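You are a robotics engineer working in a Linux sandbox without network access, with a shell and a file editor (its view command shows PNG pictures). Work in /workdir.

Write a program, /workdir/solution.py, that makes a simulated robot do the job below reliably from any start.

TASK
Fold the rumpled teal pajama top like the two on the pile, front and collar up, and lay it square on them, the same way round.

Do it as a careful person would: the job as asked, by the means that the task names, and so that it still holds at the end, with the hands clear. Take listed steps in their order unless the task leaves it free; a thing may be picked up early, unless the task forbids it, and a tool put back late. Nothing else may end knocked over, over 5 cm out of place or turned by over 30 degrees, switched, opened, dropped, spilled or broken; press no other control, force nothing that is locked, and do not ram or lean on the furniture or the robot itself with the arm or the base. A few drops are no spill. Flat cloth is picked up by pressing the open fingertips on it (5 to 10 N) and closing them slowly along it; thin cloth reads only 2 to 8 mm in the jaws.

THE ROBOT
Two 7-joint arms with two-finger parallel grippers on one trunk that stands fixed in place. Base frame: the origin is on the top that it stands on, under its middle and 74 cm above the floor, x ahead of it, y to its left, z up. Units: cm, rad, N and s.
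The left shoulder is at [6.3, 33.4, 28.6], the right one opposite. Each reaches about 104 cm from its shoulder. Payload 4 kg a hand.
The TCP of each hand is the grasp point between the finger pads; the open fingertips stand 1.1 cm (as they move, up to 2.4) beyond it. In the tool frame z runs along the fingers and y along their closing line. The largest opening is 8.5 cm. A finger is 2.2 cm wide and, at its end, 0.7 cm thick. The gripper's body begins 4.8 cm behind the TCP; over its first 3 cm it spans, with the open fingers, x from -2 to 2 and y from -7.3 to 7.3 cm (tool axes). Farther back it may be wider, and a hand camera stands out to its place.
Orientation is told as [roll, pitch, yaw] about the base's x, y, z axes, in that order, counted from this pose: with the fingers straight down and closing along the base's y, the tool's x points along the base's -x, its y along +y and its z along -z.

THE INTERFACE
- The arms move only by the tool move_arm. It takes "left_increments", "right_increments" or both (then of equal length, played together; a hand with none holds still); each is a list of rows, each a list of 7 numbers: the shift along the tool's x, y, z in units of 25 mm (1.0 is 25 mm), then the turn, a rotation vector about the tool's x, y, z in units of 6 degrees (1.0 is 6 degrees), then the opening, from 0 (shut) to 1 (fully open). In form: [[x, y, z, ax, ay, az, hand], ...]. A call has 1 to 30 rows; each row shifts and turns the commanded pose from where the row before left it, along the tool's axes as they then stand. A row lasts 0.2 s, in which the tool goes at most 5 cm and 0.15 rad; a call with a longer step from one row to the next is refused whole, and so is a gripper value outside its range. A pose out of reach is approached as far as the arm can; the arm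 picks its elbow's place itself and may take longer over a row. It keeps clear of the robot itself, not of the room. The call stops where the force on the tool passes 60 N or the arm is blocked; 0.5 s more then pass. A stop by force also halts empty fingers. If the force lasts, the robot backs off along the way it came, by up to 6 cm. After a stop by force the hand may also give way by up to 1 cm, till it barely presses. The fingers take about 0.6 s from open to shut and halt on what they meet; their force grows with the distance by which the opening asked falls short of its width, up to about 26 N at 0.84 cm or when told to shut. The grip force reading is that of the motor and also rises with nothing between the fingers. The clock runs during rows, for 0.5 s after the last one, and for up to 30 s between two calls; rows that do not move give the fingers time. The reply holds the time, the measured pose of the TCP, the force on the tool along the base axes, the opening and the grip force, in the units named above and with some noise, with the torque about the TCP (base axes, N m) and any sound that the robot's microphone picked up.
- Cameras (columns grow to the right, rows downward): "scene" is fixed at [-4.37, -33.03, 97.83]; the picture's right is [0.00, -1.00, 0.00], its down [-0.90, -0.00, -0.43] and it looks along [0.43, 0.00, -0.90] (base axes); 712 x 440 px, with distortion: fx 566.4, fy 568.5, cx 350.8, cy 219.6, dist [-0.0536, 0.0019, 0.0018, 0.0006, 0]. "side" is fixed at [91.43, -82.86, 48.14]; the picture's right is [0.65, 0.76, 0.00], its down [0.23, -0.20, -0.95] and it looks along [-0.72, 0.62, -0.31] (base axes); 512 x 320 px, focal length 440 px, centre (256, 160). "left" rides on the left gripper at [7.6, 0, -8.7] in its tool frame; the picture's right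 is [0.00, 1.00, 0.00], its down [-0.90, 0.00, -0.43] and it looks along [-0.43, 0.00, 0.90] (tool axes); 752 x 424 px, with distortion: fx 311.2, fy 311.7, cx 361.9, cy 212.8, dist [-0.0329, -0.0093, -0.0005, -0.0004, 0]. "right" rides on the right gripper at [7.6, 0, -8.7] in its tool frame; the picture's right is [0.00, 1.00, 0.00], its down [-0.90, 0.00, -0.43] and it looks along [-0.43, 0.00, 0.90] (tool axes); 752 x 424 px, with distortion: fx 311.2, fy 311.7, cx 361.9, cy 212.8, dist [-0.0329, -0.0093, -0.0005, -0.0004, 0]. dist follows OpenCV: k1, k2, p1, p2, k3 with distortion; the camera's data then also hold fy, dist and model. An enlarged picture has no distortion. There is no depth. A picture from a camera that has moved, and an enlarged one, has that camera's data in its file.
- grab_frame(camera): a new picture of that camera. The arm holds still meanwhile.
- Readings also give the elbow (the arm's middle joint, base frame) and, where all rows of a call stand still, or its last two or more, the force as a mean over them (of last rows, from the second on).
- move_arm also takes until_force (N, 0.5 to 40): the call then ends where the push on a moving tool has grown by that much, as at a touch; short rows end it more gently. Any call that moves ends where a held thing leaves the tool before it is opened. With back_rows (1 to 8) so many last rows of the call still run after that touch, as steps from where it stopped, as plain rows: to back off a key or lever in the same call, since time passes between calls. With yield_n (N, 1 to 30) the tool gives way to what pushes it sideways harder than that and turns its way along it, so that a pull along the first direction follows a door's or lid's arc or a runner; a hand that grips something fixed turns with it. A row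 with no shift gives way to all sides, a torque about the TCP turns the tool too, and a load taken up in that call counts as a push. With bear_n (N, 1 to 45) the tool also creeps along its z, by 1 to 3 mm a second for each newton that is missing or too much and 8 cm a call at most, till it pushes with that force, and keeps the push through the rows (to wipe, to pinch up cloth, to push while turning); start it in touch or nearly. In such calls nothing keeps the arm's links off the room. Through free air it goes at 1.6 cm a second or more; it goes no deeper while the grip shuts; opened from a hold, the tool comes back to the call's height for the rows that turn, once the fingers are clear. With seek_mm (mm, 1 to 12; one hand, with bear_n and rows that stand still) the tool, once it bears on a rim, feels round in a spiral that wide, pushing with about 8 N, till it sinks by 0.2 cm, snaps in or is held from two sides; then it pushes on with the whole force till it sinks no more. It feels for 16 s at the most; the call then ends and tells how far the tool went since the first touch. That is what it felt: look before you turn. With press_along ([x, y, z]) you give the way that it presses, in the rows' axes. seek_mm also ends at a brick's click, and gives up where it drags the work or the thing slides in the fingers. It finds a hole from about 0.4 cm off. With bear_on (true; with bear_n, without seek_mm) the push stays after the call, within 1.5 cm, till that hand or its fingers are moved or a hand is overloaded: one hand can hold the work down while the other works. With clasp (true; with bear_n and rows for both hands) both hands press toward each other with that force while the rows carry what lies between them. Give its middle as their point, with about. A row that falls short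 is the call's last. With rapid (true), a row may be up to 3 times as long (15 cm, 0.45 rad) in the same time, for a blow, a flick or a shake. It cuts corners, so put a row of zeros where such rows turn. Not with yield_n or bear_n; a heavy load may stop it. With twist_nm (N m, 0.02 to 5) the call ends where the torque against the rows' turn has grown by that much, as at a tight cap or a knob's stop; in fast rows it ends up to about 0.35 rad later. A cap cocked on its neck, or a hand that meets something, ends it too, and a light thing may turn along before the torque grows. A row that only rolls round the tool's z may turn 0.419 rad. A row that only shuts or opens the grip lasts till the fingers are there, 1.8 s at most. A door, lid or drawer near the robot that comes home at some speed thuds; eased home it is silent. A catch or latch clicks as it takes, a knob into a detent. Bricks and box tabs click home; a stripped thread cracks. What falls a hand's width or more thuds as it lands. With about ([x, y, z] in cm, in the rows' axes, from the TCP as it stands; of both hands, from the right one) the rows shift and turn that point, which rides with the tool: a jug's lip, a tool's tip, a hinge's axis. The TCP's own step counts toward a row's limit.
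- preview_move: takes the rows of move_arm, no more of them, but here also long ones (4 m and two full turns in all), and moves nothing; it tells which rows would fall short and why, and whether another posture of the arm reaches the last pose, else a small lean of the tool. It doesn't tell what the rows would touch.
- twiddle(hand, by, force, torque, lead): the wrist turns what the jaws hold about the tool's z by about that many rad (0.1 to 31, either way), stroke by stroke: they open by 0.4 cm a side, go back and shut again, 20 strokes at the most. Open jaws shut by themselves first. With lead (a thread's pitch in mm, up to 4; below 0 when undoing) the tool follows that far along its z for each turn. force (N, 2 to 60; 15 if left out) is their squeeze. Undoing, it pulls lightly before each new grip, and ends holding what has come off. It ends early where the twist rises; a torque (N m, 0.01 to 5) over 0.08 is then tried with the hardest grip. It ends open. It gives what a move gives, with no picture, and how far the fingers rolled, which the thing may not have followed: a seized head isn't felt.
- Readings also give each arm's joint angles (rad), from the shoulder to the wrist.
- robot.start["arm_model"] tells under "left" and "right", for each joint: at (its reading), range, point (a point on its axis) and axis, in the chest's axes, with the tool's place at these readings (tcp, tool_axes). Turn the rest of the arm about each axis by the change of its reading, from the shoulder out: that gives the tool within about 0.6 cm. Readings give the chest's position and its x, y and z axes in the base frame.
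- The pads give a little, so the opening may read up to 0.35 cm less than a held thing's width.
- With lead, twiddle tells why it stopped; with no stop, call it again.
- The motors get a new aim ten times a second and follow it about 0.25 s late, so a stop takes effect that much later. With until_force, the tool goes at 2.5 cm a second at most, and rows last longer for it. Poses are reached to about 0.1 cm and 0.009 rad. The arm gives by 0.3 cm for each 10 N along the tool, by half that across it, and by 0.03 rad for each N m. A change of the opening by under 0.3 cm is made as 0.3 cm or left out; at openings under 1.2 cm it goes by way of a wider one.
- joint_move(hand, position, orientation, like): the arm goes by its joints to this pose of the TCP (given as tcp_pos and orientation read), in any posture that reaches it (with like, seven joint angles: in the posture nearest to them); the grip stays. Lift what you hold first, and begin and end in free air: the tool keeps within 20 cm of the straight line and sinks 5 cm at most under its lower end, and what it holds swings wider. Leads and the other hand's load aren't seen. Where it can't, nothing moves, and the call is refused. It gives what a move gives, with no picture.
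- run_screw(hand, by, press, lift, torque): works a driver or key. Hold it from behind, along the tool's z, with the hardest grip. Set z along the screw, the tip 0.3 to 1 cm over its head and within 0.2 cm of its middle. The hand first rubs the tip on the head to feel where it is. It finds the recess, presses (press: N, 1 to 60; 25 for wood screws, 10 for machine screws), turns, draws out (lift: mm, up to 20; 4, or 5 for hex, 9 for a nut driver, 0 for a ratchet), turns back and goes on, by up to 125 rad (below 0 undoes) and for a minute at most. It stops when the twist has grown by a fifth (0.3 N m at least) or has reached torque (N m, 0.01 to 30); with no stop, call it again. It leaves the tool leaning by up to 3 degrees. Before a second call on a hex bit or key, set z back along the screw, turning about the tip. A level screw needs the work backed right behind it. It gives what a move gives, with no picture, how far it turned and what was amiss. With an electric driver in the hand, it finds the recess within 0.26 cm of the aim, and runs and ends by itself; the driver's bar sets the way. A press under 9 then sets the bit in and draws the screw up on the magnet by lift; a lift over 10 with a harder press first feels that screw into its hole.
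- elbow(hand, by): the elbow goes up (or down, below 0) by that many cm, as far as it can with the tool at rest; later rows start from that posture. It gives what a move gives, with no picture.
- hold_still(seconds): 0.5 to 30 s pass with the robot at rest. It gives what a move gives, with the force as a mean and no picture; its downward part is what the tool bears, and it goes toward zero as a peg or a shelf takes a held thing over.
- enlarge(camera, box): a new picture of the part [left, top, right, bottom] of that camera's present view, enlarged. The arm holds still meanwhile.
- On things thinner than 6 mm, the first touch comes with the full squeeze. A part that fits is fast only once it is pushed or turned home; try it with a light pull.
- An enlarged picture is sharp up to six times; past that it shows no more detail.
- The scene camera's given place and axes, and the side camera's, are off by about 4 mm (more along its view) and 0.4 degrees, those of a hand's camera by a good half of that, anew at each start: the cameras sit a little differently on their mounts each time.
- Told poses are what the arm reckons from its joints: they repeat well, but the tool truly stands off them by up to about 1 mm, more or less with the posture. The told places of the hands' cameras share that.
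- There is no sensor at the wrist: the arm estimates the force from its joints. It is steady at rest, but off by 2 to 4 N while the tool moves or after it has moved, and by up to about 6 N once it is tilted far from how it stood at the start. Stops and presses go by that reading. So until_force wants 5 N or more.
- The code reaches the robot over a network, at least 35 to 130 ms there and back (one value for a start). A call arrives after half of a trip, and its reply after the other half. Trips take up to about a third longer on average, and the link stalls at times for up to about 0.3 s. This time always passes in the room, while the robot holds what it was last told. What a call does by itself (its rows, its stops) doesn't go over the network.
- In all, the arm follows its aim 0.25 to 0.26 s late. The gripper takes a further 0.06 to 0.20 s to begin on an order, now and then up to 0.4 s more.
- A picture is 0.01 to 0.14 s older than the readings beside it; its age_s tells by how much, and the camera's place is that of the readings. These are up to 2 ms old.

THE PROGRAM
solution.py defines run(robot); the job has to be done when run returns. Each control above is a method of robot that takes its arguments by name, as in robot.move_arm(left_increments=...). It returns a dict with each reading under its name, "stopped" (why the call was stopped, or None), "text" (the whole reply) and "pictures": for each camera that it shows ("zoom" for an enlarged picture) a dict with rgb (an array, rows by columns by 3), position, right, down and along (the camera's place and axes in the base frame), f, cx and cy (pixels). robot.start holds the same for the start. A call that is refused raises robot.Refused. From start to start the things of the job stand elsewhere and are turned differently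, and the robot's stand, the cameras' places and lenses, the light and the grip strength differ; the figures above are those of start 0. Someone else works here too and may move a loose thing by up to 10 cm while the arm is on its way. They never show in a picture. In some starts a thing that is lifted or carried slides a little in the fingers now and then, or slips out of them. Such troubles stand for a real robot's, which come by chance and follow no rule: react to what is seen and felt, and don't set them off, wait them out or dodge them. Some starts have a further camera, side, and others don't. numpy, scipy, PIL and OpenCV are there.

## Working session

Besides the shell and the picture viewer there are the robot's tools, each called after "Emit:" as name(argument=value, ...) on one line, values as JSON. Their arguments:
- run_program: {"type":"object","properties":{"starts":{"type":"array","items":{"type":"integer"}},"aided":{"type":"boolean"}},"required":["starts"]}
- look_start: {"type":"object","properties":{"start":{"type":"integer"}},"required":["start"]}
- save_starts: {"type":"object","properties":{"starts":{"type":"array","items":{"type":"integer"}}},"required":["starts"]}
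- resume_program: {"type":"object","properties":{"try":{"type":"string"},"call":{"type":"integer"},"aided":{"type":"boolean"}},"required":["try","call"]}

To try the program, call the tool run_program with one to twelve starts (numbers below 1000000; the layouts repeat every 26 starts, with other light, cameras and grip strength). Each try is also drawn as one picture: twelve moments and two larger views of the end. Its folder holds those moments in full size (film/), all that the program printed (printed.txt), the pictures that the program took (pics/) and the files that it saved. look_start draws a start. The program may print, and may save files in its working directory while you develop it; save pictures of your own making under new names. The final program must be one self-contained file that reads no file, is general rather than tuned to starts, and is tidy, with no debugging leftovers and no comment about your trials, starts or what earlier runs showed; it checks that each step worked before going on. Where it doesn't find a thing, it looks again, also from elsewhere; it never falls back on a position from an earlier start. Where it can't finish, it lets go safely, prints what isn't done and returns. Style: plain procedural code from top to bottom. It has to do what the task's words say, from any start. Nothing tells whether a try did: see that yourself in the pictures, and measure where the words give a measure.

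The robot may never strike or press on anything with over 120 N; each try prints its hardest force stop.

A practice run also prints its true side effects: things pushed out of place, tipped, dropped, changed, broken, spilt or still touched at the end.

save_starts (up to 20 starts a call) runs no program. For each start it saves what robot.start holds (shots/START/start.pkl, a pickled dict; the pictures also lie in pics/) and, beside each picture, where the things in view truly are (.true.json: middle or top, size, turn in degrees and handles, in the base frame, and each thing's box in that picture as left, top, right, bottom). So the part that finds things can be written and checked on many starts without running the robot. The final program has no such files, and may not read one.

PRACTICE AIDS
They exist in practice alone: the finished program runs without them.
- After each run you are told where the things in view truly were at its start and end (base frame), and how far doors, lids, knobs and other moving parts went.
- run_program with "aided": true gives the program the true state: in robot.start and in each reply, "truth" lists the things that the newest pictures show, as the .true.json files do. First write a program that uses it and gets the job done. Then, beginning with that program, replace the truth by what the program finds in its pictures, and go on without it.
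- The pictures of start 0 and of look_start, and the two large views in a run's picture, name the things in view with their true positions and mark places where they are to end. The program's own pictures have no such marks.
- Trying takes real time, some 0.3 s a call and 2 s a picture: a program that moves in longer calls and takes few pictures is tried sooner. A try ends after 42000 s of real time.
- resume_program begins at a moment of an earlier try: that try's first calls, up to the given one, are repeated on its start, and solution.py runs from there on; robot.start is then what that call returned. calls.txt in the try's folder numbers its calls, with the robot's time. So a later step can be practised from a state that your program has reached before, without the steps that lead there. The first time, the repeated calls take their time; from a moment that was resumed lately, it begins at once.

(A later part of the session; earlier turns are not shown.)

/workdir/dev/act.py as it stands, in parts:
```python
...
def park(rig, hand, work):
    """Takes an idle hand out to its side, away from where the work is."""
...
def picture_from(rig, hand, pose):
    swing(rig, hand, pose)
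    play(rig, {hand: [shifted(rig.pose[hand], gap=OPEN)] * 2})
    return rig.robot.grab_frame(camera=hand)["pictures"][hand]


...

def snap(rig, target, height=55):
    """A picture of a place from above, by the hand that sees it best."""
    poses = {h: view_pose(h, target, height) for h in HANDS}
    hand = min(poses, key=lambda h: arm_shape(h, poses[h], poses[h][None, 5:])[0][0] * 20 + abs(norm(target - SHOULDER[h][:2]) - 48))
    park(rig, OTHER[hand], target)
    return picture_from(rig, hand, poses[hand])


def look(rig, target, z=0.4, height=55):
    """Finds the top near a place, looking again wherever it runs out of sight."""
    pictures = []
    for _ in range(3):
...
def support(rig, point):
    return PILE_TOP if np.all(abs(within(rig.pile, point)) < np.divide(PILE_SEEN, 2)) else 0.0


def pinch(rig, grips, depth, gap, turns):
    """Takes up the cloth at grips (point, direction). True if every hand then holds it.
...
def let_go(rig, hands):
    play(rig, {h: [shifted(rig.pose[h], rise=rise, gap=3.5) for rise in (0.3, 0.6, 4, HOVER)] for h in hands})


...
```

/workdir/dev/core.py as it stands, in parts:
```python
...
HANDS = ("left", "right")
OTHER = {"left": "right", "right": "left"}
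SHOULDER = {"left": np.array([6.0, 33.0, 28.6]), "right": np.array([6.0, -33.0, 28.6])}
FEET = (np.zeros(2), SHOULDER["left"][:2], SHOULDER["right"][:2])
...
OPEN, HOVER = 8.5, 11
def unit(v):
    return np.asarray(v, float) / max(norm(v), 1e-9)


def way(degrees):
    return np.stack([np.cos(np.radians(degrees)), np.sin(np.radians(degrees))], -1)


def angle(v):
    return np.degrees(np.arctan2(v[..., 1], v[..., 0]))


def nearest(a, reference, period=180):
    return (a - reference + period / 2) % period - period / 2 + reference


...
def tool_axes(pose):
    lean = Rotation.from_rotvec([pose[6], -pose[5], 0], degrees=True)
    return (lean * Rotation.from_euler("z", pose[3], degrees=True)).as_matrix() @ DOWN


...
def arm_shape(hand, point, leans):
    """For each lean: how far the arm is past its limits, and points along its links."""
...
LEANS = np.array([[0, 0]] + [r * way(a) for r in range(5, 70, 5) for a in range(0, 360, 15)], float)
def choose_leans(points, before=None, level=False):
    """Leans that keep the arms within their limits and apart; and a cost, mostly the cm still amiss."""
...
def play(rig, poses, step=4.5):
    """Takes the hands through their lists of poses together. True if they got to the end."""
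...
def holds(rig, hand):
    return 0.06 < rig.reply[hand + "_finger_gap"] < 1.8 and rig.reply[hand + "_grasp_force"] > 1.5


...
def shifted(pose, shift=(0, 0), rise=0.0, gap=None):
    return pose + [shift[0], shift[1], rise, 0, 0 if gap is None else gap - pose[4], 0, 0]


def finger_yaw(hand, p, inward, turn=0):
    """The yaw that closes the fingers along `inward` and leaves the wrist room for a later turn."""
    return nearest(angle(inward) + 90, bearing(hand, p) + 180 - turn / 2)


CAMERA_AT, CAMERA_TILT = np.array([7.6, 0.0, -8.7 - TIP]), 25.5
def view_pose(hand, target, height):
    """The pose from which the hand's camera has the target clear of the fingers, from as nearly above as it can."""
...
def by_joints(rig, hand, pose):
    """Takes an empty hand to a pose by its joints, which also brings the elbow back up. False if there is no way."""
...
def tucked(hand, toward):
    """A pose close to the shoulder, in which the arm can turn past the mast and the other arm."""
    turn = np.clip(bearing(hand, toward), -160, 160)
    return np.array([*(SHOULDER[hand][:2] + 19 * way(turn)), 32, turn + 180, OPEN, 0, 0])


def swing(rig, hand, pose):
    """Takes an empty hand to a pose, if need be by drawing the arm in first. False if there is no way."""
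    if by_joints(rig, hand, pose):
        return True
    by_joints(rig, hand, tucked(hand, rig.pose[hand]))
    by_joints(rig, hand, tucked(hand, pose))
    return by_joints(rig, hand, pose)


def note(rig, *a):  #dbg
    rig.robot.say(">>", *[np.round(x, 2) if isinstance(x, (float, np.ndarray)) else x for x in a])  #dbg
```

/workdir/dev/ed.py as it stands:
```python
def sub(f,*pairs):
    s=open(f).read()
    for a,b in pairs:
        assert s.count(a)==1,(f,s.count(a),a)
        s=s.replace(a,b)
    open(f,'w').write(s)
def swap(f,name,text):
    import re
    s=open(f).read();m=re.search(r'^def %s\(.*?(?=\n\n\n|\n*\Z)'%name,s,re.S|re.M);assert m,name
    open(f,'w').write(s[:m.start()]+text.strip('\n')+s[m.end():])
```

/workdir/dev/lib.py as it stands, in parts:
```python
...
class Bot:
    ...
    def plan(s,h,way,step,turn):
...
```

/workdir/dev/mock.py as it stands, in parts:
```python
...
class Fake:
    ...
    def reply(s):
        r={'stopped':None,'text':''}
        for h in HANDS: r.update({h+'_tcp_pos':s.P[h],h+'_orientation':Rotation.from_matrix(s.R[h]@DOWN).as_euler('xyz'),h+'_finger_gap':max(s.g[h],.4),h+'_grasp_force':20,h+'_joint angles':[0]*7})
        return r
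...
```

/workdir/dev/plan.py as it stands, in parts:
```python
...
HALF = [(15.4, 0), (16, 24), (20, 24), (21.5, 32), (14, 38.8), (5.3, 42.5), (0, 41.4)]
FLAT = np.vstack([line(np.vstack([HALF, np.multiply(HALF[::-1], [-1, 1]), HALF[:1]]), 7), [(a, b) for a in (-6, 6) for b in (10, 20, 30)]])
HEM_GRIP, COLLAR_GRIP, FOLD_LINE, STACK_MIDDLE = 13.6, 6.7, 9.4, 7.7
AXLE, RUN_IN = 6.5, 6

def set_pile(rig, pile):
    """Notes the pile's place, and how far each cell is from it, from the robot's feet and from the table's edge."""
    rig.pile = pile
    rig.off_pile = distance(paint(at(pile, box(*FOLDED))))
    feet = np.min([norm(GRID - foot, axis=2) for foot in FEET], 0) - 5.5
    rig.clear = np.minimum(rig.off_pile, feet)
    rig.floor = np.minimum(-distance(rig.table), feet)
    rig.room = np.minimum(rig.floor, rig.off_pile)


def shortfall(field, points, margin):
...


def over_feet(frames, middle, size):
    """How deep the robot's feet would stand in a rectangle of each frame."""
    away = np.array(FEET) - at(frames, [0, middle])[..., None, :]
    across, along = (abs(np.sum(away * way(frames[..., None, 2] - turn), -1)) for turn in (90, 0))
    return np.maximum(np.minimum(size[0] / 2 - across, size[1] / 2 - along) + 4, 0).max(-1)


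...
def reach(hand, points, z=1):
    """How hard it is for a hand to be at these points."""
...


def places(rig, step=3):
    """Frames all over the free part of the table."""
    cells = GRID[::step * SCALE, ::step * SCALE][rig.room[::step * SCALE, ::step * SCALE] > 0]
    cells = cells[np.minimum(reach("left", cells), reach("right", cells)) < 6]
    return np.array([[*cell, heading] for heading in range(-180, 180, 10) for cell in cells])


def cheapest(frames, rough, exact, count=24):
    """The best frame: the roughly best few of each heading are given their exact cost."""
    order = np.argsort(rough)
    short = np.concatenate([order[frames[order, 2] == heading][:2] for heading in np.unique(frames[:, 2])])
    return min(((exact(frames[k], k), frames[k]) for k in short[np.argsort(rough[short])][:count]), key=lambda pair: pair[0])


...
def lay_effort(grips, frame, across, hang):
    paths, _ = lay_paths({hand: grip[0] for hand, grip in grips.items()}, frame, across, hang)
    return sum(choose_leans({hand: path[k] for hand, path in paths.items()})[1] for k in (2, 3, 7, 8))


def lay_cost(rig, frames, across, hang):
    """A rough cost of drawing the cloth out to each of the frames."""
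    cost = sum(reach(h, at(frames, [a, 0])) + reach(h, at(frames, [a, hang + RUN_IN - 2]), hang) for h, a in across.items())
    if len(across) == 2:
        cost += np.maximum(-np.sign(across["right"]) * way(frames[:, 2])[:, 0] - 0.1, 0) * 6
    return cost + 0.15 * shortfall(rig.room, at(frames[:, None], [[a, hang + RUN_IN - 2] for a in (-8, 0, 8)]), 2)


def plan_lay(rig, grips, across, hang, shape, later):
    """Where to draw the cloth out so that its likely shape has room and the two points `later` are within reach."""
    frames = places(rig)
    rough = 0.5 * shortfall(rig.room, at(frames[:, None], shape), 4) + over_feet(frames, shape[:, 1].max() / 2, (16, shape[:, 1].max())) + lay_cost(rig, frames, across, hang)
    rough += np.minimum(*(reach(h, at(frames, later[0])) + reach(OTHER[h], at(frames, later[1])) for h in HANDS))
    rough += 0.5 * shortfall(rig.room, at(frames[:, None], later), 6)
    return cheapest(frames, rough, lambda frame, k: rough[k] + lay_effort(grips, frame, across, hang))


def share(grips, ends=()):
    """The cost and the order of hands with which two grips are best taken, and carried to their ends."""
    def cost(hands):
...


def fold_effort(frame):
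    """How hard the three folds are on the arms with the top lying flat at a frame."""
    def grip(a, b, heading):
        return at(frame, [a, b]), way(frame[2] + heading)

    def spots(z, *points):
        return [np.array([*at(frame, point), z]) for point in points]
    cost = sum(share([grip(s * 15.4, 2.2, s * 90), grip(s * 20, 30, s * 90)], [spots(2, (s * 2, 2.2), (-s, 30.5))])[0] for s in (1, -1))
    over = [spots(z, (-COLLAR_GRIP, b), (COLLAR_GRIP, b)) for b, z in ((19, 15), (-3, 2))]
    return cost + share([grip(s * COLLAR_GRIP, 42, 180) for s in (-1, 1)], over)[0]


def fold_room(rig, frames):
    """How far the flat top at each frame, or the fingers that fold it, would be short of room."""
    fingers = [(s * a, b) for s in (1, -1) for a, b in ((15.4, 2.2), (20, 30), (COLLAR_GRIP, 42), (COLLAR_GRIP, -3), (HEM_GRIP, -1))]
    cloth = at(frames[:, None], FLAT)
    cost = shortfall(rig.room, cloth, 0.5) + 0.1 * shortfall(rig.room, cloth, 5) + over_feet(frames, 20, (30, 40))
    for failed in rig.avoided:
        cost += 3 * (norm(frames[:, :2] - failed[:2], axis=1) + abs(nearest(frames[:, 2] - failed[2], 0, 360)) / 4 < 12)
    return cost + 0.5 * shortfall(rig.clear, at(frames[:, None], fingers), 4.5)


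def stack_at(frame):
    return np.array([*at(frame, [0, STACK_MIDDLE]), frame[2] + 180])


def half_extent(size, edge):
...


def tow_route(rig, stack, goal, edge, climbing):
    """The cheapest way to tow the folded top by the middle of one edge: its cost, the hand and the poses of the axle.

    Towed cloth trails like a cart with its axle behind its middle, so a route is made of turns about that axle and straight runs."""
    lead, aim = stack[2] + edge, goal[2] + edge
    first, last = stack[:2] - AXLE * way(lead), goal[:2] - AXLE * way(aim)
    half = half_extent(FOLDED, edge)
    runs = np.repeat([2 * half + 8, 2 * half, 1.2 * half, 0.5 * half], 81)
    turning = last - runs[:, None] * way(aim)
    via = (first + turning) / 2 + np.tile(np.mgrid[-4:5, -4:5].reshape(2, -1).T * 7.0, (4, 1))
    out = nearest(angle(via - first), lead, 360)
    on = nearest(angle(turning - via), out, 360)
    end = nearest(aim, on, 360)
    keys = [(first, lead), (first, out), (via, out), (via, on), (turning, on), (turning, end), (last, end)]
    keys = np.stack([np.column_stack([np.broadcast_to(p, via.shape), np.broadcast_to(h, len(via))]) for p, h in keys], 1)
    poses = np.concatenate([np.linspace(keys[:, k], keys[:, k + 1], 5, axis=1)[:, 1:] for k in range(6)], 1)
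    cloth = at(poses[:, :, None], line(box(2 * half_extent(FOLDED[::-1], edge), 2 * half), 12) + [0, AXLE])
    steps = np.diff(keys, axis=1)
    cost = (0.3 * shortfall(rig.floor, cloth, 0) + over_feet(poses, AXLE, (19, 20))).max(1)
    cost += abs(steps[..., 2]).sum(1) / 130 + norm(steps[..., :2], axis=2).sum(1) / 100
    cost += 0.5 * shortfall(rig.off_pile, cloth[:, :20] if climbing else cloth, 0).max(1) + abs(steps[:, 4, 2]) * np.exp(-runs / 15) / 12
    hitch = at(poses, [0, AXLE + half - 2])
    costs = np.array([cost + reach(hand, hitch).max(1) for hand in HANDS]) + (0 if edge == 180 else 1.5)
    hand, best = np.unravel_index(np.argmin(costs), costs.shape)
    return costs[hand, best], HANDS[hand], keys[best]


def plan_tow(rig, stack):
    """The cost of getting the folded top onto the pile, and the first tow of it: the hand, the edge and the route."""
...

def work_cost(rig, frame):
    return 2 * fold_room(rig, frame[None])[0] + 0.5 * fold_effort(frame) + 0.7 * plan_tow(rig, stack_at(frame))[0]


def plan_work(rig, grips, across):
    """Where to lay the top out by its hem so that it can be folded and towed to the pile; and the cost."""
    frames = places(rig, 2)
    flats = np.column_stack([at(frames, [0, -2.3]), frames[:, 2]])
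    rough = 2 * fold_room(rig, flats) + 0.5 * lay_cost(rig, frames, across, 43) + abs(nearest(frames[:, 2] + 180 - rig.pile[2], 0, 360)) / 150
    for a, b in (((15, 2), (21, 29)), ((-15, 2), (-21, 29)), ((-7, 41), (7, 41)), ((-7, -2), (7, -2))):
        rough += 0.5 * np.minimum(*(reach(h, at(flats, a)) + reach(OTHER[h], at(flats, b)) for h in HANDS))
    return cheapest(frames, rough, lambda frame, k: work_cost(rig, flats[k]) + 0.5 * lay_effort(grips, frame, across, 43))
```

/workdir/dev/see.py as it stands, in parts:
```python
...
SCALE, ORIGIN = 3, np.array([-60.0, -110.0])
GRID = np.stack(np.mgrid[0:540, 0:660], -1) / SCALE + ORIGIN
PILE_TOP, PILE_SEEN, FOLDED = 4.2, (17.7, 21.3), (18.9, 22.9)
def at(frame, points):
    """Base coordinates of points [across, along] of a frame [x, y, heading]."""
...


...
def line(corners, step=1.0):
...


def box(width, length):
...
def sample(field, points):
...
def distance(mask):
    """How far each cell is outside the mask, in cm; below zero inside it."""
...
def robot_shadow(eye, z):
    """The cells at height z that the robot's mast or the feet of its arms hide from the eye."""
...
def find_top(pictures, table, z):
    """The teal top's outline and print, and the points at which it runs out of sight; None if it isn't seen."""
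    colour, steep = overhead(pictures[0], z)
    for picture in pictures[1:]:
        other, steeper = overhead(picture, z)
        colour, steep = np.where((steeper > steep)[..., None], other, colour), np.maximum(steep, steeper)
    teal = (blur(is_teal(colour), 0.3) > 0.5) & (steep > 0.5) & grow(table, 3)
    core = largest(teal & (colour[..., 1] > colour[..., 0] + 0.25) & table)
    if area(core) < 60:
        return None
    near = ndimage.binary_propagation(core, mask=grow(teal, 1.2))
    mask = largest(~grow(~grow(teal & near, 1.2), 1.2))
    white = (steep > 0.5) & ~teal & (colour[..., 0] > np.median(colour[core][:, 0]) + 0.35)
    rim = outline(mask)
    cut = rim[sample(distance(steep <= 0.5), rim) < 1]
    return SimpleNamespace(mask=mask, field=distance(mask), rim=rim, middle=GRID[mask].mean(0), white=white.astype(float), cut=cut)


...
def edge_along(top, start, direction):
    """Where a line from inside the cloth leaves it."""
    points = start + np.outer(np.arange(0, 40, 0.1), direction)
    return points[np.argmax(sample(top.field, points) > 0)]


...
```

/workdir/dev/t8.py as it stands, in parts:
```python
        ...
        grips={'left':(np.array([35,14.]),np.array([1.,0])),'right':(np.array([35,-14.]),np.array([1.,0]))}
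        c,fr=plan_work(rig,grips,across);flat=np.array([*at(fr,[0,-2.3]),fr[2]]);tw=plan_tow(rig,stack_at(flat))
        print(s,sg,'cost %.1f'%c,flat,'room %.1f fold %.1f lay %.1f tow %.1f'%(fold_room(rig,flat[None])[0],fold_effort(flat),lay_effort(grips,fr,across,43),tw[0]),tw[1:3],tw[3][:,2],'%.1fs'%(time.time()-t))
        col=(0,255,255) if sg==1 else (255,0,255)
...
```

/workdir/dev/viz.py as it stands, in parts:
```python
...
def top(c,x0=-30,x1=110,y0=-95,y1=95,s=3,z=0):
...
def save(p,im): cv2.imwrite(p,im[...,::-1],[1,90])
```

```bash
cd /workdir/dev; cat > /tmp/e.py <<'E'
from ed import *
swap('core.py','swing','''def swing(rig, hand, pose):
    """Takes an empty hand to a pose, if need be by drawing the arm in first or from beside. False if there is no way."""
    beside = shifted(pose, 14 * unit(pose[:2] - rig.pose[OTHER[hand]][:2]), 5)
    for detour in ([], [tucked(hand, rig.pose[hand]), tucked(hand, pose)]):
        for stop in detour:
            by_joints(rig, hand, stop)
        if by_joints(rig, hand, pose):
            return True
        if by_joints(rig, hand, beside):
            break
    return play(rig, {hand: [pose]})
''')
sub('see.py',
('''    cut = rim[sample(distance(steep <= 0.5), rim) < 1]
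    return SimpleNamespace(mask=mask, field=distance(mask), rim=rim, middle=GRID[mask].mean(0), white=white.astype(float), cut=cut)
''','''    unseen = distance(steep <= 0.5)
    cut = rim[sample(unseen, rim) < 1]
    field = np.where((unseen < 1) & ~mask, 0, distance(mask))
    return SimpleNamespace(mask=mask, field=field, rim=rim, middle=GRID[mask].mean(0), white=white.astype(float), cut=cut, picture=pictures[0])
'''),
('np.argmax(sample(top.field, points) > 0)','np.argmax(sample(top.field, points) >= 0)'))
swap('act.py','snap','''def snap(rig, target, height=55):
    """A picture of a place from above, by the hand that sees it best."""
    def cost(hand):
        pose = poses[hand]
        hidden = robot_shadow(pose[:3] + tool_axes(pose) @ CAMERA_AT, 0)[norm(GRID - target, axis=2) < 10].mean()
        return 20 * arm_shape(hand, pose, pose[None, 5:])[0][0] + 100 * hidden + abs(norm(target - SHOULDER[hand][:2]) - 48)
    poses = {hand: view_pose(hand, target, height) for hand in HANDS}
    hand = min(HANDS, key=cost)
    park(rig, OTHER[hand], target)
    return picture_from(rig, hand, poses[hand])
''')
swap('act.py','pinch','''def pinch(rig, grips, depth, turns):
    """Takes up the cloth at grips (point, direction). True if every hand then holds it.

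    With a depth, one finger presses that far inside an edge and the other sweeps the edge up. Without, both close on the point."""
    gap = max(3, depth + 0.6) if depth else 3 + rig.misses % 3
    lead = gap / 2 if depth else 0.5
    points = {}
    for hand, (point, into) in grips.items():
        z = support(rig, point + into * depth) + 0.12 - 0.1 * min(rig.misses, 2)
        points[hand] = np.array([*(point + into * (max(depth, 0.25) - lead)), z, finger_yaw(hand, point, into, turns[hand]), gap])
    leans, _ = choose_leans(points, level=True)
    drawn_back = 5.67 - np.sqrt(5.7**2 - (gap / 2 - 0.5) ** 2)
    poses = {}
    for hand, point in points.items():
        poses[hand] = shifted(np.array([*point, *leans[hand]]), rise=1.1 * np.sin(np.radians(norm(leans[hand]))) - drawn_back)
        if OTHER[hand] not in grips:
            park(rig, OTHER[hand], point)
    order = sorted(grips, key=lambda h: norm(rig.pose[h][:2] - poses[h][:2]))
    down = {h: [shifted(poses[h], rise=rise) for rise in (6.5, 1.6, 0.7, 0)] for h in grips}
    closing = {h: [shifted(poses[h], grips[h][1] * lead * part, drawn_back * part, left)
                   for part, left in ((0.3, 0.45 * gap), (1, 0))] for h in grips}
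    if all(swing(rig, hand, shifted(poses[hand], rise=HOVER)) for hand in order):
        if play(rig, down) and play(rig, closing) and all(holds(rig, hand) for hand in grips):
            rig.misses = 0
            return True
        note(rig, "MISS", [rig.reply[h + "_finger_gap"] for h in grips])  #dbg
        let_go(rig, grips)
    note(rig, "FAILED PINCH")  #dbg
    rig.misses += 1
    return False


def bite(rig, depth):
    """How far inside an edge to pinch: deeper after a miss."""
    return depth + rig.misses % 3
''')
sub('plan.py',
('''FLAT = np.vstack([line(np.vstack([HALF, np.multiply(HALF[::-1], [-1, 1]), HALF[:1]]), 7), [(a, b) for a in (-6, 6) for b in (10, 20, 30)]])
HEM_GRIP, COLLAR_GRIP, FOLD_LINE, STACK_MIDDLE = 13.6, 6.7, 9.4, 7.7
''','''FLAT = np.vstack([line(np.vstack([HALF, np.multiply(HALF[::-1], [-1, 1]), HALF[:1]]), 7), [(a, b) for a in (-6, 6) for b in (10, 20, 30)]])
HEM_GRIP, COLLAR_GRIP, FOLD_LINE, COLLAR_END, STACK_MIDDLE = 13.6, 6.7, 9.6, -2.7, 6.3
'''),
('for foot in FEET], 0) - 5.5','for foot in FEET], 0) - 5'),
('''    cells = cells[np.minimum(reach("left", cells), reach("right", cells)) < 6]
''','''    cells = cells[(np.minimum(reach("left", cells), reach("right", cells)) < 6) & (cells[:, 0] > 0)]
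'''),
('for k in (2, 3, 7, 8))','for k in (1, 2, 3, 7, 8))'),
('''    return cost + 0.15 * shortfall(rig.room, at(frames[:, None], [[a, hang + RUN_IN - 2] for a in (-8, 0, 8)]), 2)
''','''    hanging = at(frames[:, None], [[a, hang + RUN_IN - 2] for a in (-8, 0, 8)])
    return cost + 0.15 * shortfall(rig.room, hanging, 2) + np.maximum(12 - hanging[:, 1, 0], 0)
'''))
swap('plan.py','fold_effort','''def fold_effort(frame):
    """How hard the two side folds are on the arms with the top lying flat at a frame."""
    cost = 0
    for side in (1, -1):
        grips = [(at(frame, [side * a, b]), way(frame[2] + side * 90)) for a, b in ((15.4, 2.2), (20, 30))]
        cost += share(grips, [[np.array([*at(frame, [side * a, b]), 2]) for a, b in ((2, 2.2), (-1, 30.5))]])[0]
    return cost


def cross_room(rig, frames, pull):
    """How short of room the last fold is at each frame, if the cloth is first pulled that far by its collar."""
    fingers = at(frames[:, None], [(side * COLLAR_GRIP, b + pull) for b in (-5, -9, 40) for side in (1, -1)])
    return shortfall(rig.clear, fingers, 3) + 0.3 * shortfall(rig.floor, fingers[:, :2], 1) + pull / 20


def plan_cross(rig, frame):
    """The cost of the last fold, and how far to pull the cloth before it."""
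    grips = [(at(frame, [side * COLLAR_GRIP, 42]), -way(frame[2])) for side in (1, -1)]
    plans = []
    for pull in range(0, 21, 4):
        room = cross_room(rig, frame[None], pull)[0]
        if not plans or room < min(plans)[0]:
            over = [[np.array([*at(frame, [side * COLLAR_GRIP, b + pull]), z]) for side in (1, -1)] for b, z in ((39, 2), (18, 16), (-6, 2))]
            plans.append((room + 0.5 * share(grips, over)[0], pull))
    return min(plans)
''')
swap('plan.py','fold_room','''def fold_room(rig, frames):
    """How far the flat top at each frame, or the fingers that take its edges, would be short of room."""
    fingers = at(frames[:, None], [(s * a, b) for s in (1, -1) for a, b in ((16, 2.2), (20, 30), (COLLAR_GRIP, 42.3), (HEM_GRIP, -1))])
    cloth = at(frames[:, None], FLAT)
    cost = shortfall(rig.room, cloth[:, abs(FLAT[:, 0]) < 17], 0.5) + 0.1 * shortfall(rig.room, cloth, 5) + over_feet(frames, 20, (30, 40))
    for failed in rig.avoided:
        cost += 1.5 * (norm(frames[:, :2] - failed[:2], axis=1) + abs(nearest(frames[:, 2] - failed[2], 0, 360)) / 4 < 10)
    return cost + shortfall(rig.finger_room, fingers, 0) + 0.2 * shortfall(rig.finger_room, fingers, 3)
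''')
swap('plan.py','stack_at','''def stack_at(frame, pull):
    return np.array([*at(frame, [0, STACK_MIDDLE + pull]), frame[2] + 180])
''')
swap('plan.py','work_cost','''def work_cost(rig, frame):
    cross, pull = plan_cross(rig, frame)
    return 2 * fold_room(rig, frame[None])[0] + 0.5 * fold_effort(frame) + cross + 0.5 * plan_tow(rig, stack_at(frame, pull))[0]
''')
sub('plan.py',
('''    rig.room = np.minimum(rig.floor, rig.off_pile)
''','''    rig.room = np.minimum(rig.floor, rig.off_pile)
    rig.finger_room = np.minimum(rig.clear - 2.3, rig.floor - 0.7)
'''),
('''    for a, b in (((15, 2), (21, 29)), ((-15, 2), (-21, 29)), ((-7, 41), (7, 41)), ((-7, -2), (7, -2))):
''','''    rough += np.min([cross_room(rig, flats, pull) for pull in (0, 8, 16)], 0)
    for a, b in (((15, 2), (20, 30)), ((-15, 2), (-20, 30)), ((-7, 41), (7, 41))):
'''))
sub('t8.py',('tw=plan_tow(rig,stack_at(flat))','cr=plan_cross(rig,flat);tw=plan_tow(rig,stack_at(flat,cr[1]))'),("tw[1:3],tw[3][:,2],","'cross %.1f %d'%cr,tw[1:3],"))
E
PYTHONPATH=. python3 /tmp/e.py; time python3 t8.py
```

```text
0 1 cost 1.8 [  44.8   36.2 -110. ] room 0.0 fold 0.0 lay 0.6 tow 2.0 cross 0.5 0 ('right', 180) 6.1s
0 -1 cost 0.9 [  56.    19.1 -150. ] room 0.0 fold 0.3 lay 0.0 tow 1.0 cross 0.3 0 ('right', 180) 5.1s
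10 1 cost 1.6 [  42.8   38.2 -110. ] room 0.0 fold 0.0 lay 0.5 tow 1.6 cross 0.5 0 ('right', 180) 5.1s
10 -1 cost 1.1 [  49.5   33.8 -130. ] room 0.0 fold 0.1 lay 0.2 tow 1.0 cross 0.5 0 ('right', 180) 5.1s
1 1 cost 1.8 [ 20.5  15.8 -50. ] room 0.0 fold 0.3 lay 0.7 tow 1.9 cross 0.3 0 ('right', 180) 4.8s
1 -1 cost 1.3 [  53.8    7.5 -140. ] room 0.0 fold 0.0 lay 0.0 tow 2.0 cross 0.3 0 ('right', 180) 5.5s
2 1 cost 11.2 [  2.2  -4.5 -40. ] room 3.3 fold 1.0 lay 1.0 tow 4.8 cross 1.3 12 ('right', -90) 9.0s
2 -1 cost 12.1 [ 22.4 -16.3 100. ] room 3.1 fold 2.1 lay 1.7 tow 5.1 cross 1.4 0 ('right', 180) 8.8s
14 1 cost 4.7 [  6.2  -4.5 -40. ] room 0.6 fold 0.4 lay 1.2 tow 3.8 cross 0.8 8 ('right', -90) 8.1s
14 -1 cost 5.4 [  6.2  -4.5 -40. ] room 0.6 fold 0.4 lay 2.7 tow 3.8 cross 0.8 8 ('right', -90) 7.8s
5 1 cost 3.5 [ 34.8 -30.2 110. ] room 0.3 fold 0.5 lay 0.7 tow 3.7 cross 0.3 0 ('right', 180) 7.1s
5 -1 cost 3.1 [ 43.5 -33.8 130. ] room 0.4 fold 0.3 lay 0.0 tow 3.7 cross 0.4 0 ('left', -90) 7.3s
4 1 cost 2.4 [ 20.    7.1 -30. ] room 0.0 fold 0.0 lay 0.7 tow 3.3 cross 0.3 0 ('left', 180) 6.4s
4 -1 cost 2.3 [ 43.1 -26.  120. ] room 0.0 fold 0.0 lay 0.0 tow 4.0 cross 0.3 0 ('right', -90) 6.8s
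23 1 cost 2.6 [ 18.2   3.5 -40. ] room 0.0 fold 0.0 lay 0.9 tow 3.2 cross 0.5 0 ('left', 180) 7.0s
23 -1 cost 2.0 [ 45.1 -28.  120. ] room 0.1 fold 0.0 lay 0.0 tow 2.8 cross 0.3 0 ('left', -90) 6.2s
24 1 cost 4.9 [  6.2  -2.5 -40. ] room 0.8 fold 0.6 lay 1.1 tow 2.9 cross 1.1 12 ('right', -90) 6.9s
24 -1 cost 5.7 [  6.2  -2.5 -40. ] room 0.8 fold 0.6 lay 2.5 tow 2.9 cross 1.1 12 ('right', -90) 6.9s
15 1 cost 2.8 [13.8  5.2 20. ] room 0.0 fold 0.1 lay 1.1 tow 3.6 cross 0.5 0 ('left', 180) 7.4s
15 -1 cost 2.6 [  40.8   32.2 -110. ] room 0.0 fold 0.2 lay 0.2 tow 4.1 cross 0.4 0 ('left', -90) 6.3s
25 1 cost 2.3 [15.7  1.6 10. ] room 0.0 fold 0.1 lay 0.6 tow 3.2 cross 0.4 0 ('left', 180) 6.1s
25 -1 cost 2.1 [ 60.   -5.1 150. ] room 0.0 fold 0.0 lay 0.0 tow 3.6 cross 0.3 0 ('left', -90) 5.9s
6 1 cost 3.6 [ 34.8 -38.2 110. ] room 0.0 fold 0.2 lay 0.9 tow 5.1 cross 0.5 0 ('right', 180) 7.2s
6 -1 cost 3.4 [ 34.8 -38.2 110. ] room 0.0 fold 0.2 lay 0.5 tow 5.1 cross 0.5 0 ('right', 180) 7.3s
real	2m41.275s
user	4m59.971s
sys	0m1.596s
```

View /tmp/a.jpg

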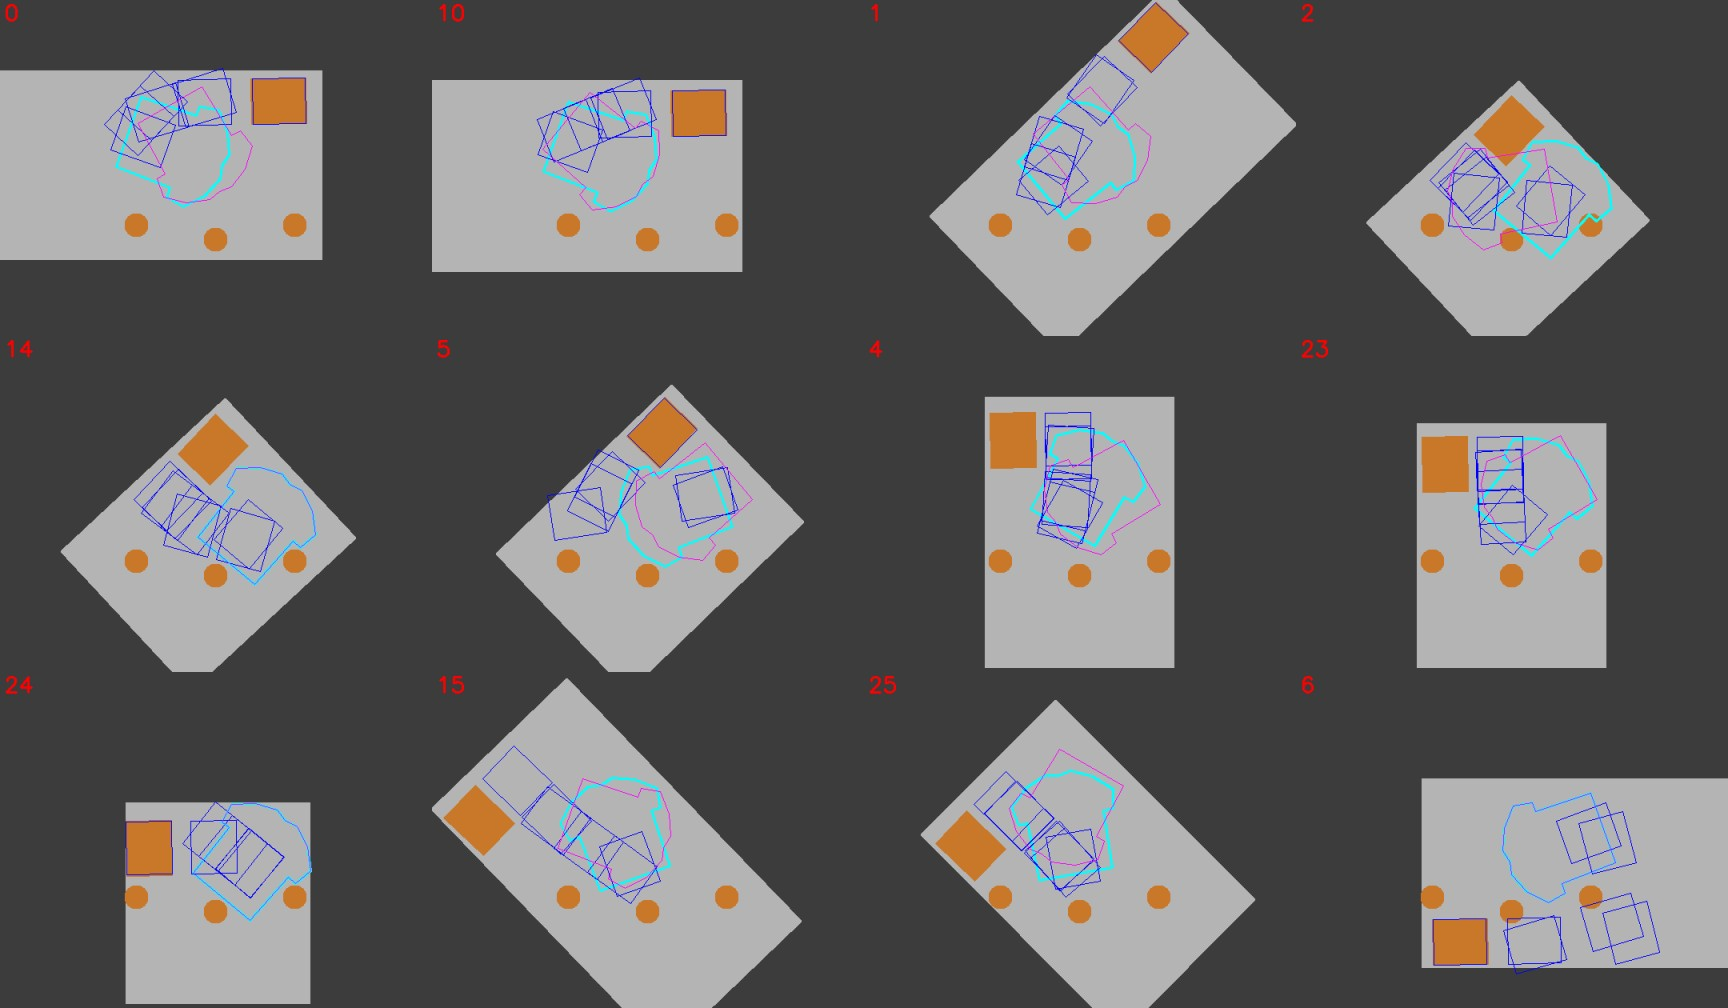

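```bash
cd /workdir/dev; for s in 1 4 25 6; do grep -o 'open [0-9.]* top [0-9.]*' ../runs/021_start$s/log.txt | uniq | tail -7 | tr '\n' ';'; echo; done; python3 - <<'E'
from PIL import Image
out=Image.new('RGB',(1500,420))
for i,s in enumerate((1,4,25)):
    a=Image.open(f'/workdir/runs/021_start{s}/film.png');out.paste(a.crop((0,600,1280,1000)).resize((750,234)).crop((0,0,750,210)),((i%2)*750,(i//2)*210))
out.save('/tmp/a.jpg',quality=90)
E
```

```text
open 0.61 top 3.1;open 0.72 top 3.1;open 0.92 top 3.6;open 0.71 top 3.6;open 0.52 top 4.1;open 0.28 top 3.6;open 0.27 top 7.7;
open 0.93 top 3.6;open 0.94 top 3.7;open 0.74 top 3.1;open 0.52 top 3.9;open 0.28 top 5.0;open 0.27 top 4.5;open 0.27 top 8.8;
open 0.97 top 2.2;open 0.96 top 2.4;open 0.77 top 2.9;open 0.54 top 3.1;open 0.28 top 4.0;open 0.27 top 3.8;open 0.28 top 8.2;
open 0.44 top 4.5;open 0.64 top 3.4;open 0.77 top 2.5;open 0.96 top 3.3;open 0.74 top 3.3;open 0.53 top 4.3;open 0.27 top 3.6;
```

View /tmp/a.jpg

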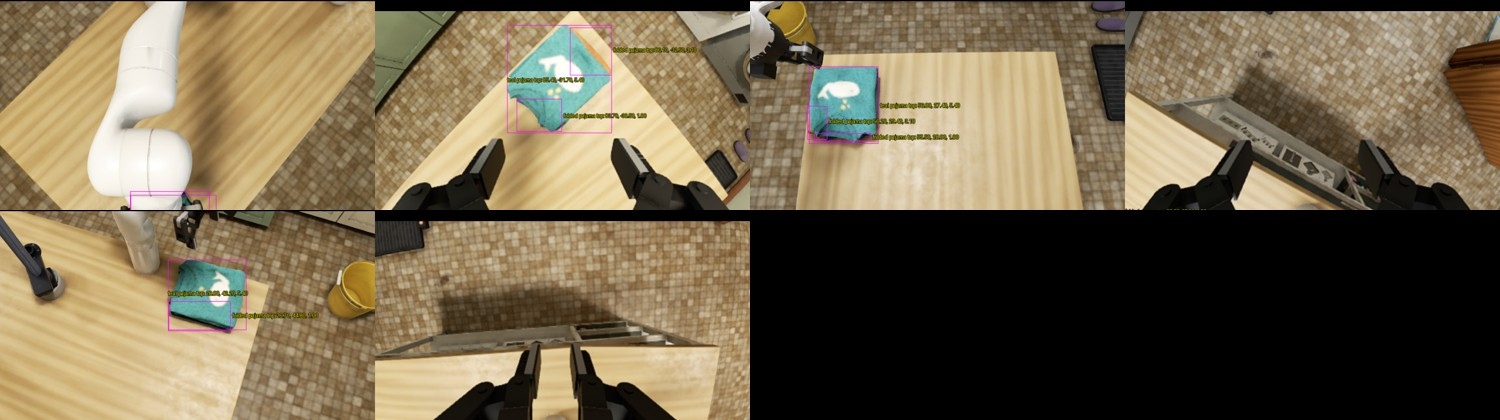

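```bash
cd /workdir/dev; cat > /tmp/e.py <<'E'
from ed import *
swap('plan.py','cheapest','''def cheapest(frames, rough, exact):
    """The best frame and its cost: the roughly best few of each heading are nudged into place and given their exact cost."""
    costs = rough(frames)
    order = np.argsort(costs)
    short = np.concatenate([order[frames[order, 2] == heading][[0, 12]] for heading in np.unique(frames[:, 2])])
    nudges = np.mgrid[-3:4, -3:4, -3:4].reshape(3, -1).T * [0.6, 0.6, 1.5]
    best = [frame + nudges[np.argmin(rough(frame + nudges))] for frame in frames[short[np.argsort(costs[short])][:24]]]
    return min(((exact(frame), frame) for frame in best), key=lambda pair: pair[0])
''')
swap('plan.py','plan_lay','''def plan_lay(rig, grips, across, hang, shape, later):
    """Where to draw the cloth out so that its likely shape has room and the two points `later` are within reach; and the cost."""
    def rough(frames):
        length = shape[:, 1].max()
        cost = 0.5 * shortfall(rig.room, at(frames[:, None], shape), 4) + 0.5 * shortfall(rig.room, at(frames[:, None], later), 6)
        cost += np.minimum(*(reach(h, at(frames, later[0])) + reach(OTHER[h], at(frames, later[1])) for h in HANDS))
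        return cost + over_feet(frames, length / 2, (16, length)) + lay_cost(rig, frames, across, hang)
    return cheapest(places(rig), rough, lambda frame: rough(frame[None])[0] + lay_effort(grips, frame, across, hang))
''')
swap('plan.py','plan_work','''def plan_work(rig, grips, across):
    """Where to lay the top out by its hem so that it can be folded and towed to the pile; and the cost."""
    def hems(frames):
        return np.column_stack([at(frames, [0, -2.3]), frames[:, 2]])

    def rough(frames):
        flats = hems(frames)
        cost = 2 * fold_room(rig, flats) + np.min([cross_room(rig, flats, pull) for pull in (0, 8, 16)], 0)
        for a, b in (((15, 2), (20, 30)), ((-15, 2), (-20, 30)), ((-7, 41), (7, 41))):
            cost += 0.5 * np.minimum(*(reach(h, at(flats, a)) + reach(OTHER[h], at(flats, b)) for h in HANDS))
        return cost + 0.5 * lay_cost(rig, frames, across, 43) + abs(nearest(frames[:, 2] + 180 - rig.pile[2], 0, 360)) / 150
    return cheapest(places(rig), rough, lambda frame: work_cost(rig, hems(frame[None])[0]) + 0.5 * lay_effort(grips, frame, across, 43))
''')
sub('plan.py',
('def places(rig, step=3):','def places(rig):'),
('GRID[::step * SCALE, ::step * SCALE][rig.room[::step * SCALE, ::step * SCALE] > 0]','GRID[::9, ::9][rig.room[::9, ::9] > 0]'),
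('''    return cost + 0.15 * shortfall(rig.room, hanging, 2) + np.maximum(12 - hanging[:, 1, 0], 0)
''','''    cost += shortfall(rig.clear, at(frames[:, None], [[a, b] for a in across.values() for b in (2, -2)]), 3)
    return cost + 0.15 * shortfall(rig.room, hanging, 2) + np.maximum(12 - hanging[:, 1, 0], 0)
'''))
swap('plan.py','tow_route','''def path_effort(hand, points, z):
    """How far the arm is past its limits at worst along a path, on which its lean can change only gradually."""
    worst, lean = 0, None
    for point in line(points, 6):
        excess = arm_shape(hand, np.array([*point, z]), LEANS)[0]
        jump = 0 if lean is None else np.maximum(norm(LEANS - lean, axis=1) - 14, 0)
        best = np.argmin(excess + jump + np.sum(LEANS**2, 1) / 2000)
        worst, lean = max(worst, excess[best]), LEANS[best]
    return worst


def tow_route(rig, stack, goal, edge, climbing):
    """The cheapest way to tow the folded top by the middle of one edge: its cost, the hand and the poses of the axle.

    Towed cloth trails like a cart with its axle behind its middle, so a route is made of turns about that axle and straight runs."""
    lead, aim = stack[2] + edge, goal[2] + edge
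    first, last = stack[:2] - AXLE * way(lead), goal[:2] - AXLE * way(aim)
    half = half_extent(FOLDED, edge)
    size = (2 * half_extent(FOLDED[::-1], edge), 2 * half)
    runs = np.repeat([2 * half + 8, 2 * half, 1.2 * half, 0.5 * half, 1], 81)
    turning = last - runs[:, None] * way(aim)
    via = (first + turning) / 2 + np.tile(np.mgrid[-4:5, -4:5].reshape(2, -1).T * 7.0, (5, 1))
    out = nearest(angle(via - first), lead, 360)
    on = nearest(angle(turning - via), out, 360)
    end = nearest(aim, on, 360)
    keys = [(first, lead), (first, out), (via, out), (via, on), (turning, on), (turning, end), (last, end)]
    keys = np.stack([np.column_stack([np.broadcast_to(p, via.shape), np.broadcast_to(h, len(via))]) for p, h in keys], 1)
    poses = np.concatenate([np.linspace(keys[:, k], keys[:, k + 1], 7, axis=1)[:, 1:] for k in range(6)], 1)
    cloth = at(poses[:, :, None], line(box(*size), 12) + [0, AXLE])
    steps = np.diff(keys, axis=1)
    cost = (0.3 * shortfall(rig.floor, cloth, 0) + over_feet(poses, AXLE, size) ** 2 / 2).max(1)
    cost += abs(steps[..., 2]).sum(1) / 130 + norm(steps[..., :2], axis=2).sum(1) / 100
    cost += 0.5 * shortfall(rig.off_pile, cloth[:, :30] if climbing else cloth, 0).max(1)
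    cost += climbing * abs(steps[:, 4, 2]) * np.exp(-runs / 15) / 12 + (0 if edge == 180 else 1)
    hitch = at(poses, [0, AXLE + half - 2])
    plans = []
    for hand in HANDS:
        costs = cost + reach(hand, hitch).max(1)
        best = np.argmin(costs)
        plans.append((costs[best] + path_effort(hand, hitch[best, ::5], 5), hand, keys[best]))
    return min(plans, key=lambda plan: plan[0])
''')
sub('plan.py',("size[1] / 2 - along) + 4, 0)","size[1] / 2 - along) + 4.5, 0)"))
E
PYTHONPATH=. python3 /tmp/e.py; export OMP_NUM_THREADS=1 OPENBLAS_NUM_THREADS=1; time python3 t8.py | cut -c1-130
```

```text
0 1 cost 2.0 [ 40.4  41.7 -95.5] room 0.0 fold 0.1 lay 0.5 tow 2.3 cross 0.6 0 ('right', 180) 6.4s
0 -1 cost 1.0 [  57.3   16.4 -155.5] room 0.0 fold 0.5 lay 0.0 tow 0.9 cross 0.3 0 ('right', 180) 5.7s
10 1 cost 1.7 [  43.    34.9 -115.5] room 0.0 fold 0.0 lay 0.6 tow 1.9 cross 0.4 0 ('right', 180) 5.7s
10 -1 cost 1.1 [  47.5   34.1 -125.5] room 0.0 fold 0.1 lay 0.2 tow 1.1 cross 0.4 0 ('right', 180) 6.1s
1 1 cost 1.8 [ 26.9  13.7 -55.5] room 0.0 fold 0.0 lay 1.1 tow 1.8 cross 0.3 0 ('right', 180) 5.4s
1 -1 cost 1.3 [  46.3   12.5 -123. ] room 0.0 fold 0.0 lay 0.2 tow 1.9 cross 0.3 0 ('right', 180) 6.4s
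2 1 cost 9.1 [  3.1  -3.5 -41.5] room 2.7 fold 1.0 lay 0.8 tow 2.9 cross 1.4 12 ('right', -90) 11.8s
2 -1 cost 10.2 [  3.1  -3.5 -41.5] room 2.7 fold 1.0 lay 3.1 tow 2.9 cross 1.4 12 ('right', -90) 12.0s
14 1 cost 4.2 [  5.5  -4.1 -41.5] room 0.5 fold 0.6 lay 1.1 tow 2.7 cross 1.0 8 ('right', -90) 10.6s
14 -1 cost 4.9 [ 35.9 -25.  118.5] room 1.1 fold 0.5 lay 0.4 tow 3.7 cross 0.3 0 ('left', -90) 10.4s
5 1 cost 2.9 [ 41.5 -32.7 125.5] room 0.2 fold 0.1 lay 0.7 tow 3.0 cross 0.6 0 ('left', -90) 8.3s
5 -1 cost 2.6 [ 41.5 -32.7 125.5] room 0.2 fold 0.1 lay 0.1 tow 3.0 cross 0.6 0 ('left', -90) 8.8s
4 1 cost 2.0 [ 17.6  -0.2 -15.5] room 0.0 fold 0.0 lay 0.6 tow 2.7 cross 0.3 0 ('right', -90) 8.5s
4 -1 cost 1.9 [ 53.5 -26.7 123. ] room 0.1 fold 0.0 lay 0.2 tow 2.6 cross 0.4 0 ('left', -90) 9.8s
23 1 cost 2.2 [ 38.4 -30.  105.5] room 0.0 fold 0.4 lay 0.6 tow 2.7 cross 0.3 0 ('left', -90) 10.6s
23 -1 cost 1.6 [ 44.8 -28.1 115.5] room 0.0 fold 0.0 lay 0.0 tow 2.3 cross 0.4 0 ('left', -90) 10.1s
24 1 cost 4.4 [  4.7  -3.1 -34.5] room 0.8 fold 0.6 lay 0.8 tow 2.6 cross 0.9 8 ('right', -90) 11.2s
24 -1 cost 5.0 [  6.8 -25.2  44.5] room 0.5 fold 2.5 lay 1.5 tow 1.7 cross 1.1 16 ('right', -90) 11.1s
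15 1 cost 2.8 [14.1  5.4 25.5] room 0.0 fold 0.1 lay 1.2 tow 3.4 cross 0.4 0 ('left', -90) 10.1s
15 -1 cost 2.1 [ 47.8  -5.4 134.5] room 0.0 fold 0.0 lay 0.2 tow 3.4 cross 0.3 0 ('left', 180) 9.8s
25 1 cost 2.2 [14.   3.4 15.5] room 0.0 fold 0.1 lay 0.8 tow 2.6 cross 0.4 0 ('left', 180) 9.4s
25 -1 cost 1.8 [  44.8   20.5 -115.5] room 0.0 fold 0.0 lay 0.1 tow 3.0 cross 0.3 0 ('left', -90) 9.5s
6 1 cost 3.7 [ 36.4 -35.9 115.5] room 0.0 fold 0.2 lay 0.7 tow 5.5 cross 0.5 0 ('right', 180) 12.1s
6 -1 cost 3.5 [ 36.4 -35.9 115.5] room 0.0 fold 0.2 lay 0.4 tow 5.5 cross 0.5 0 ('right', 180) 11.8s
real	3m42.403s
user	3m41.762s
sys	0m0.520s
```

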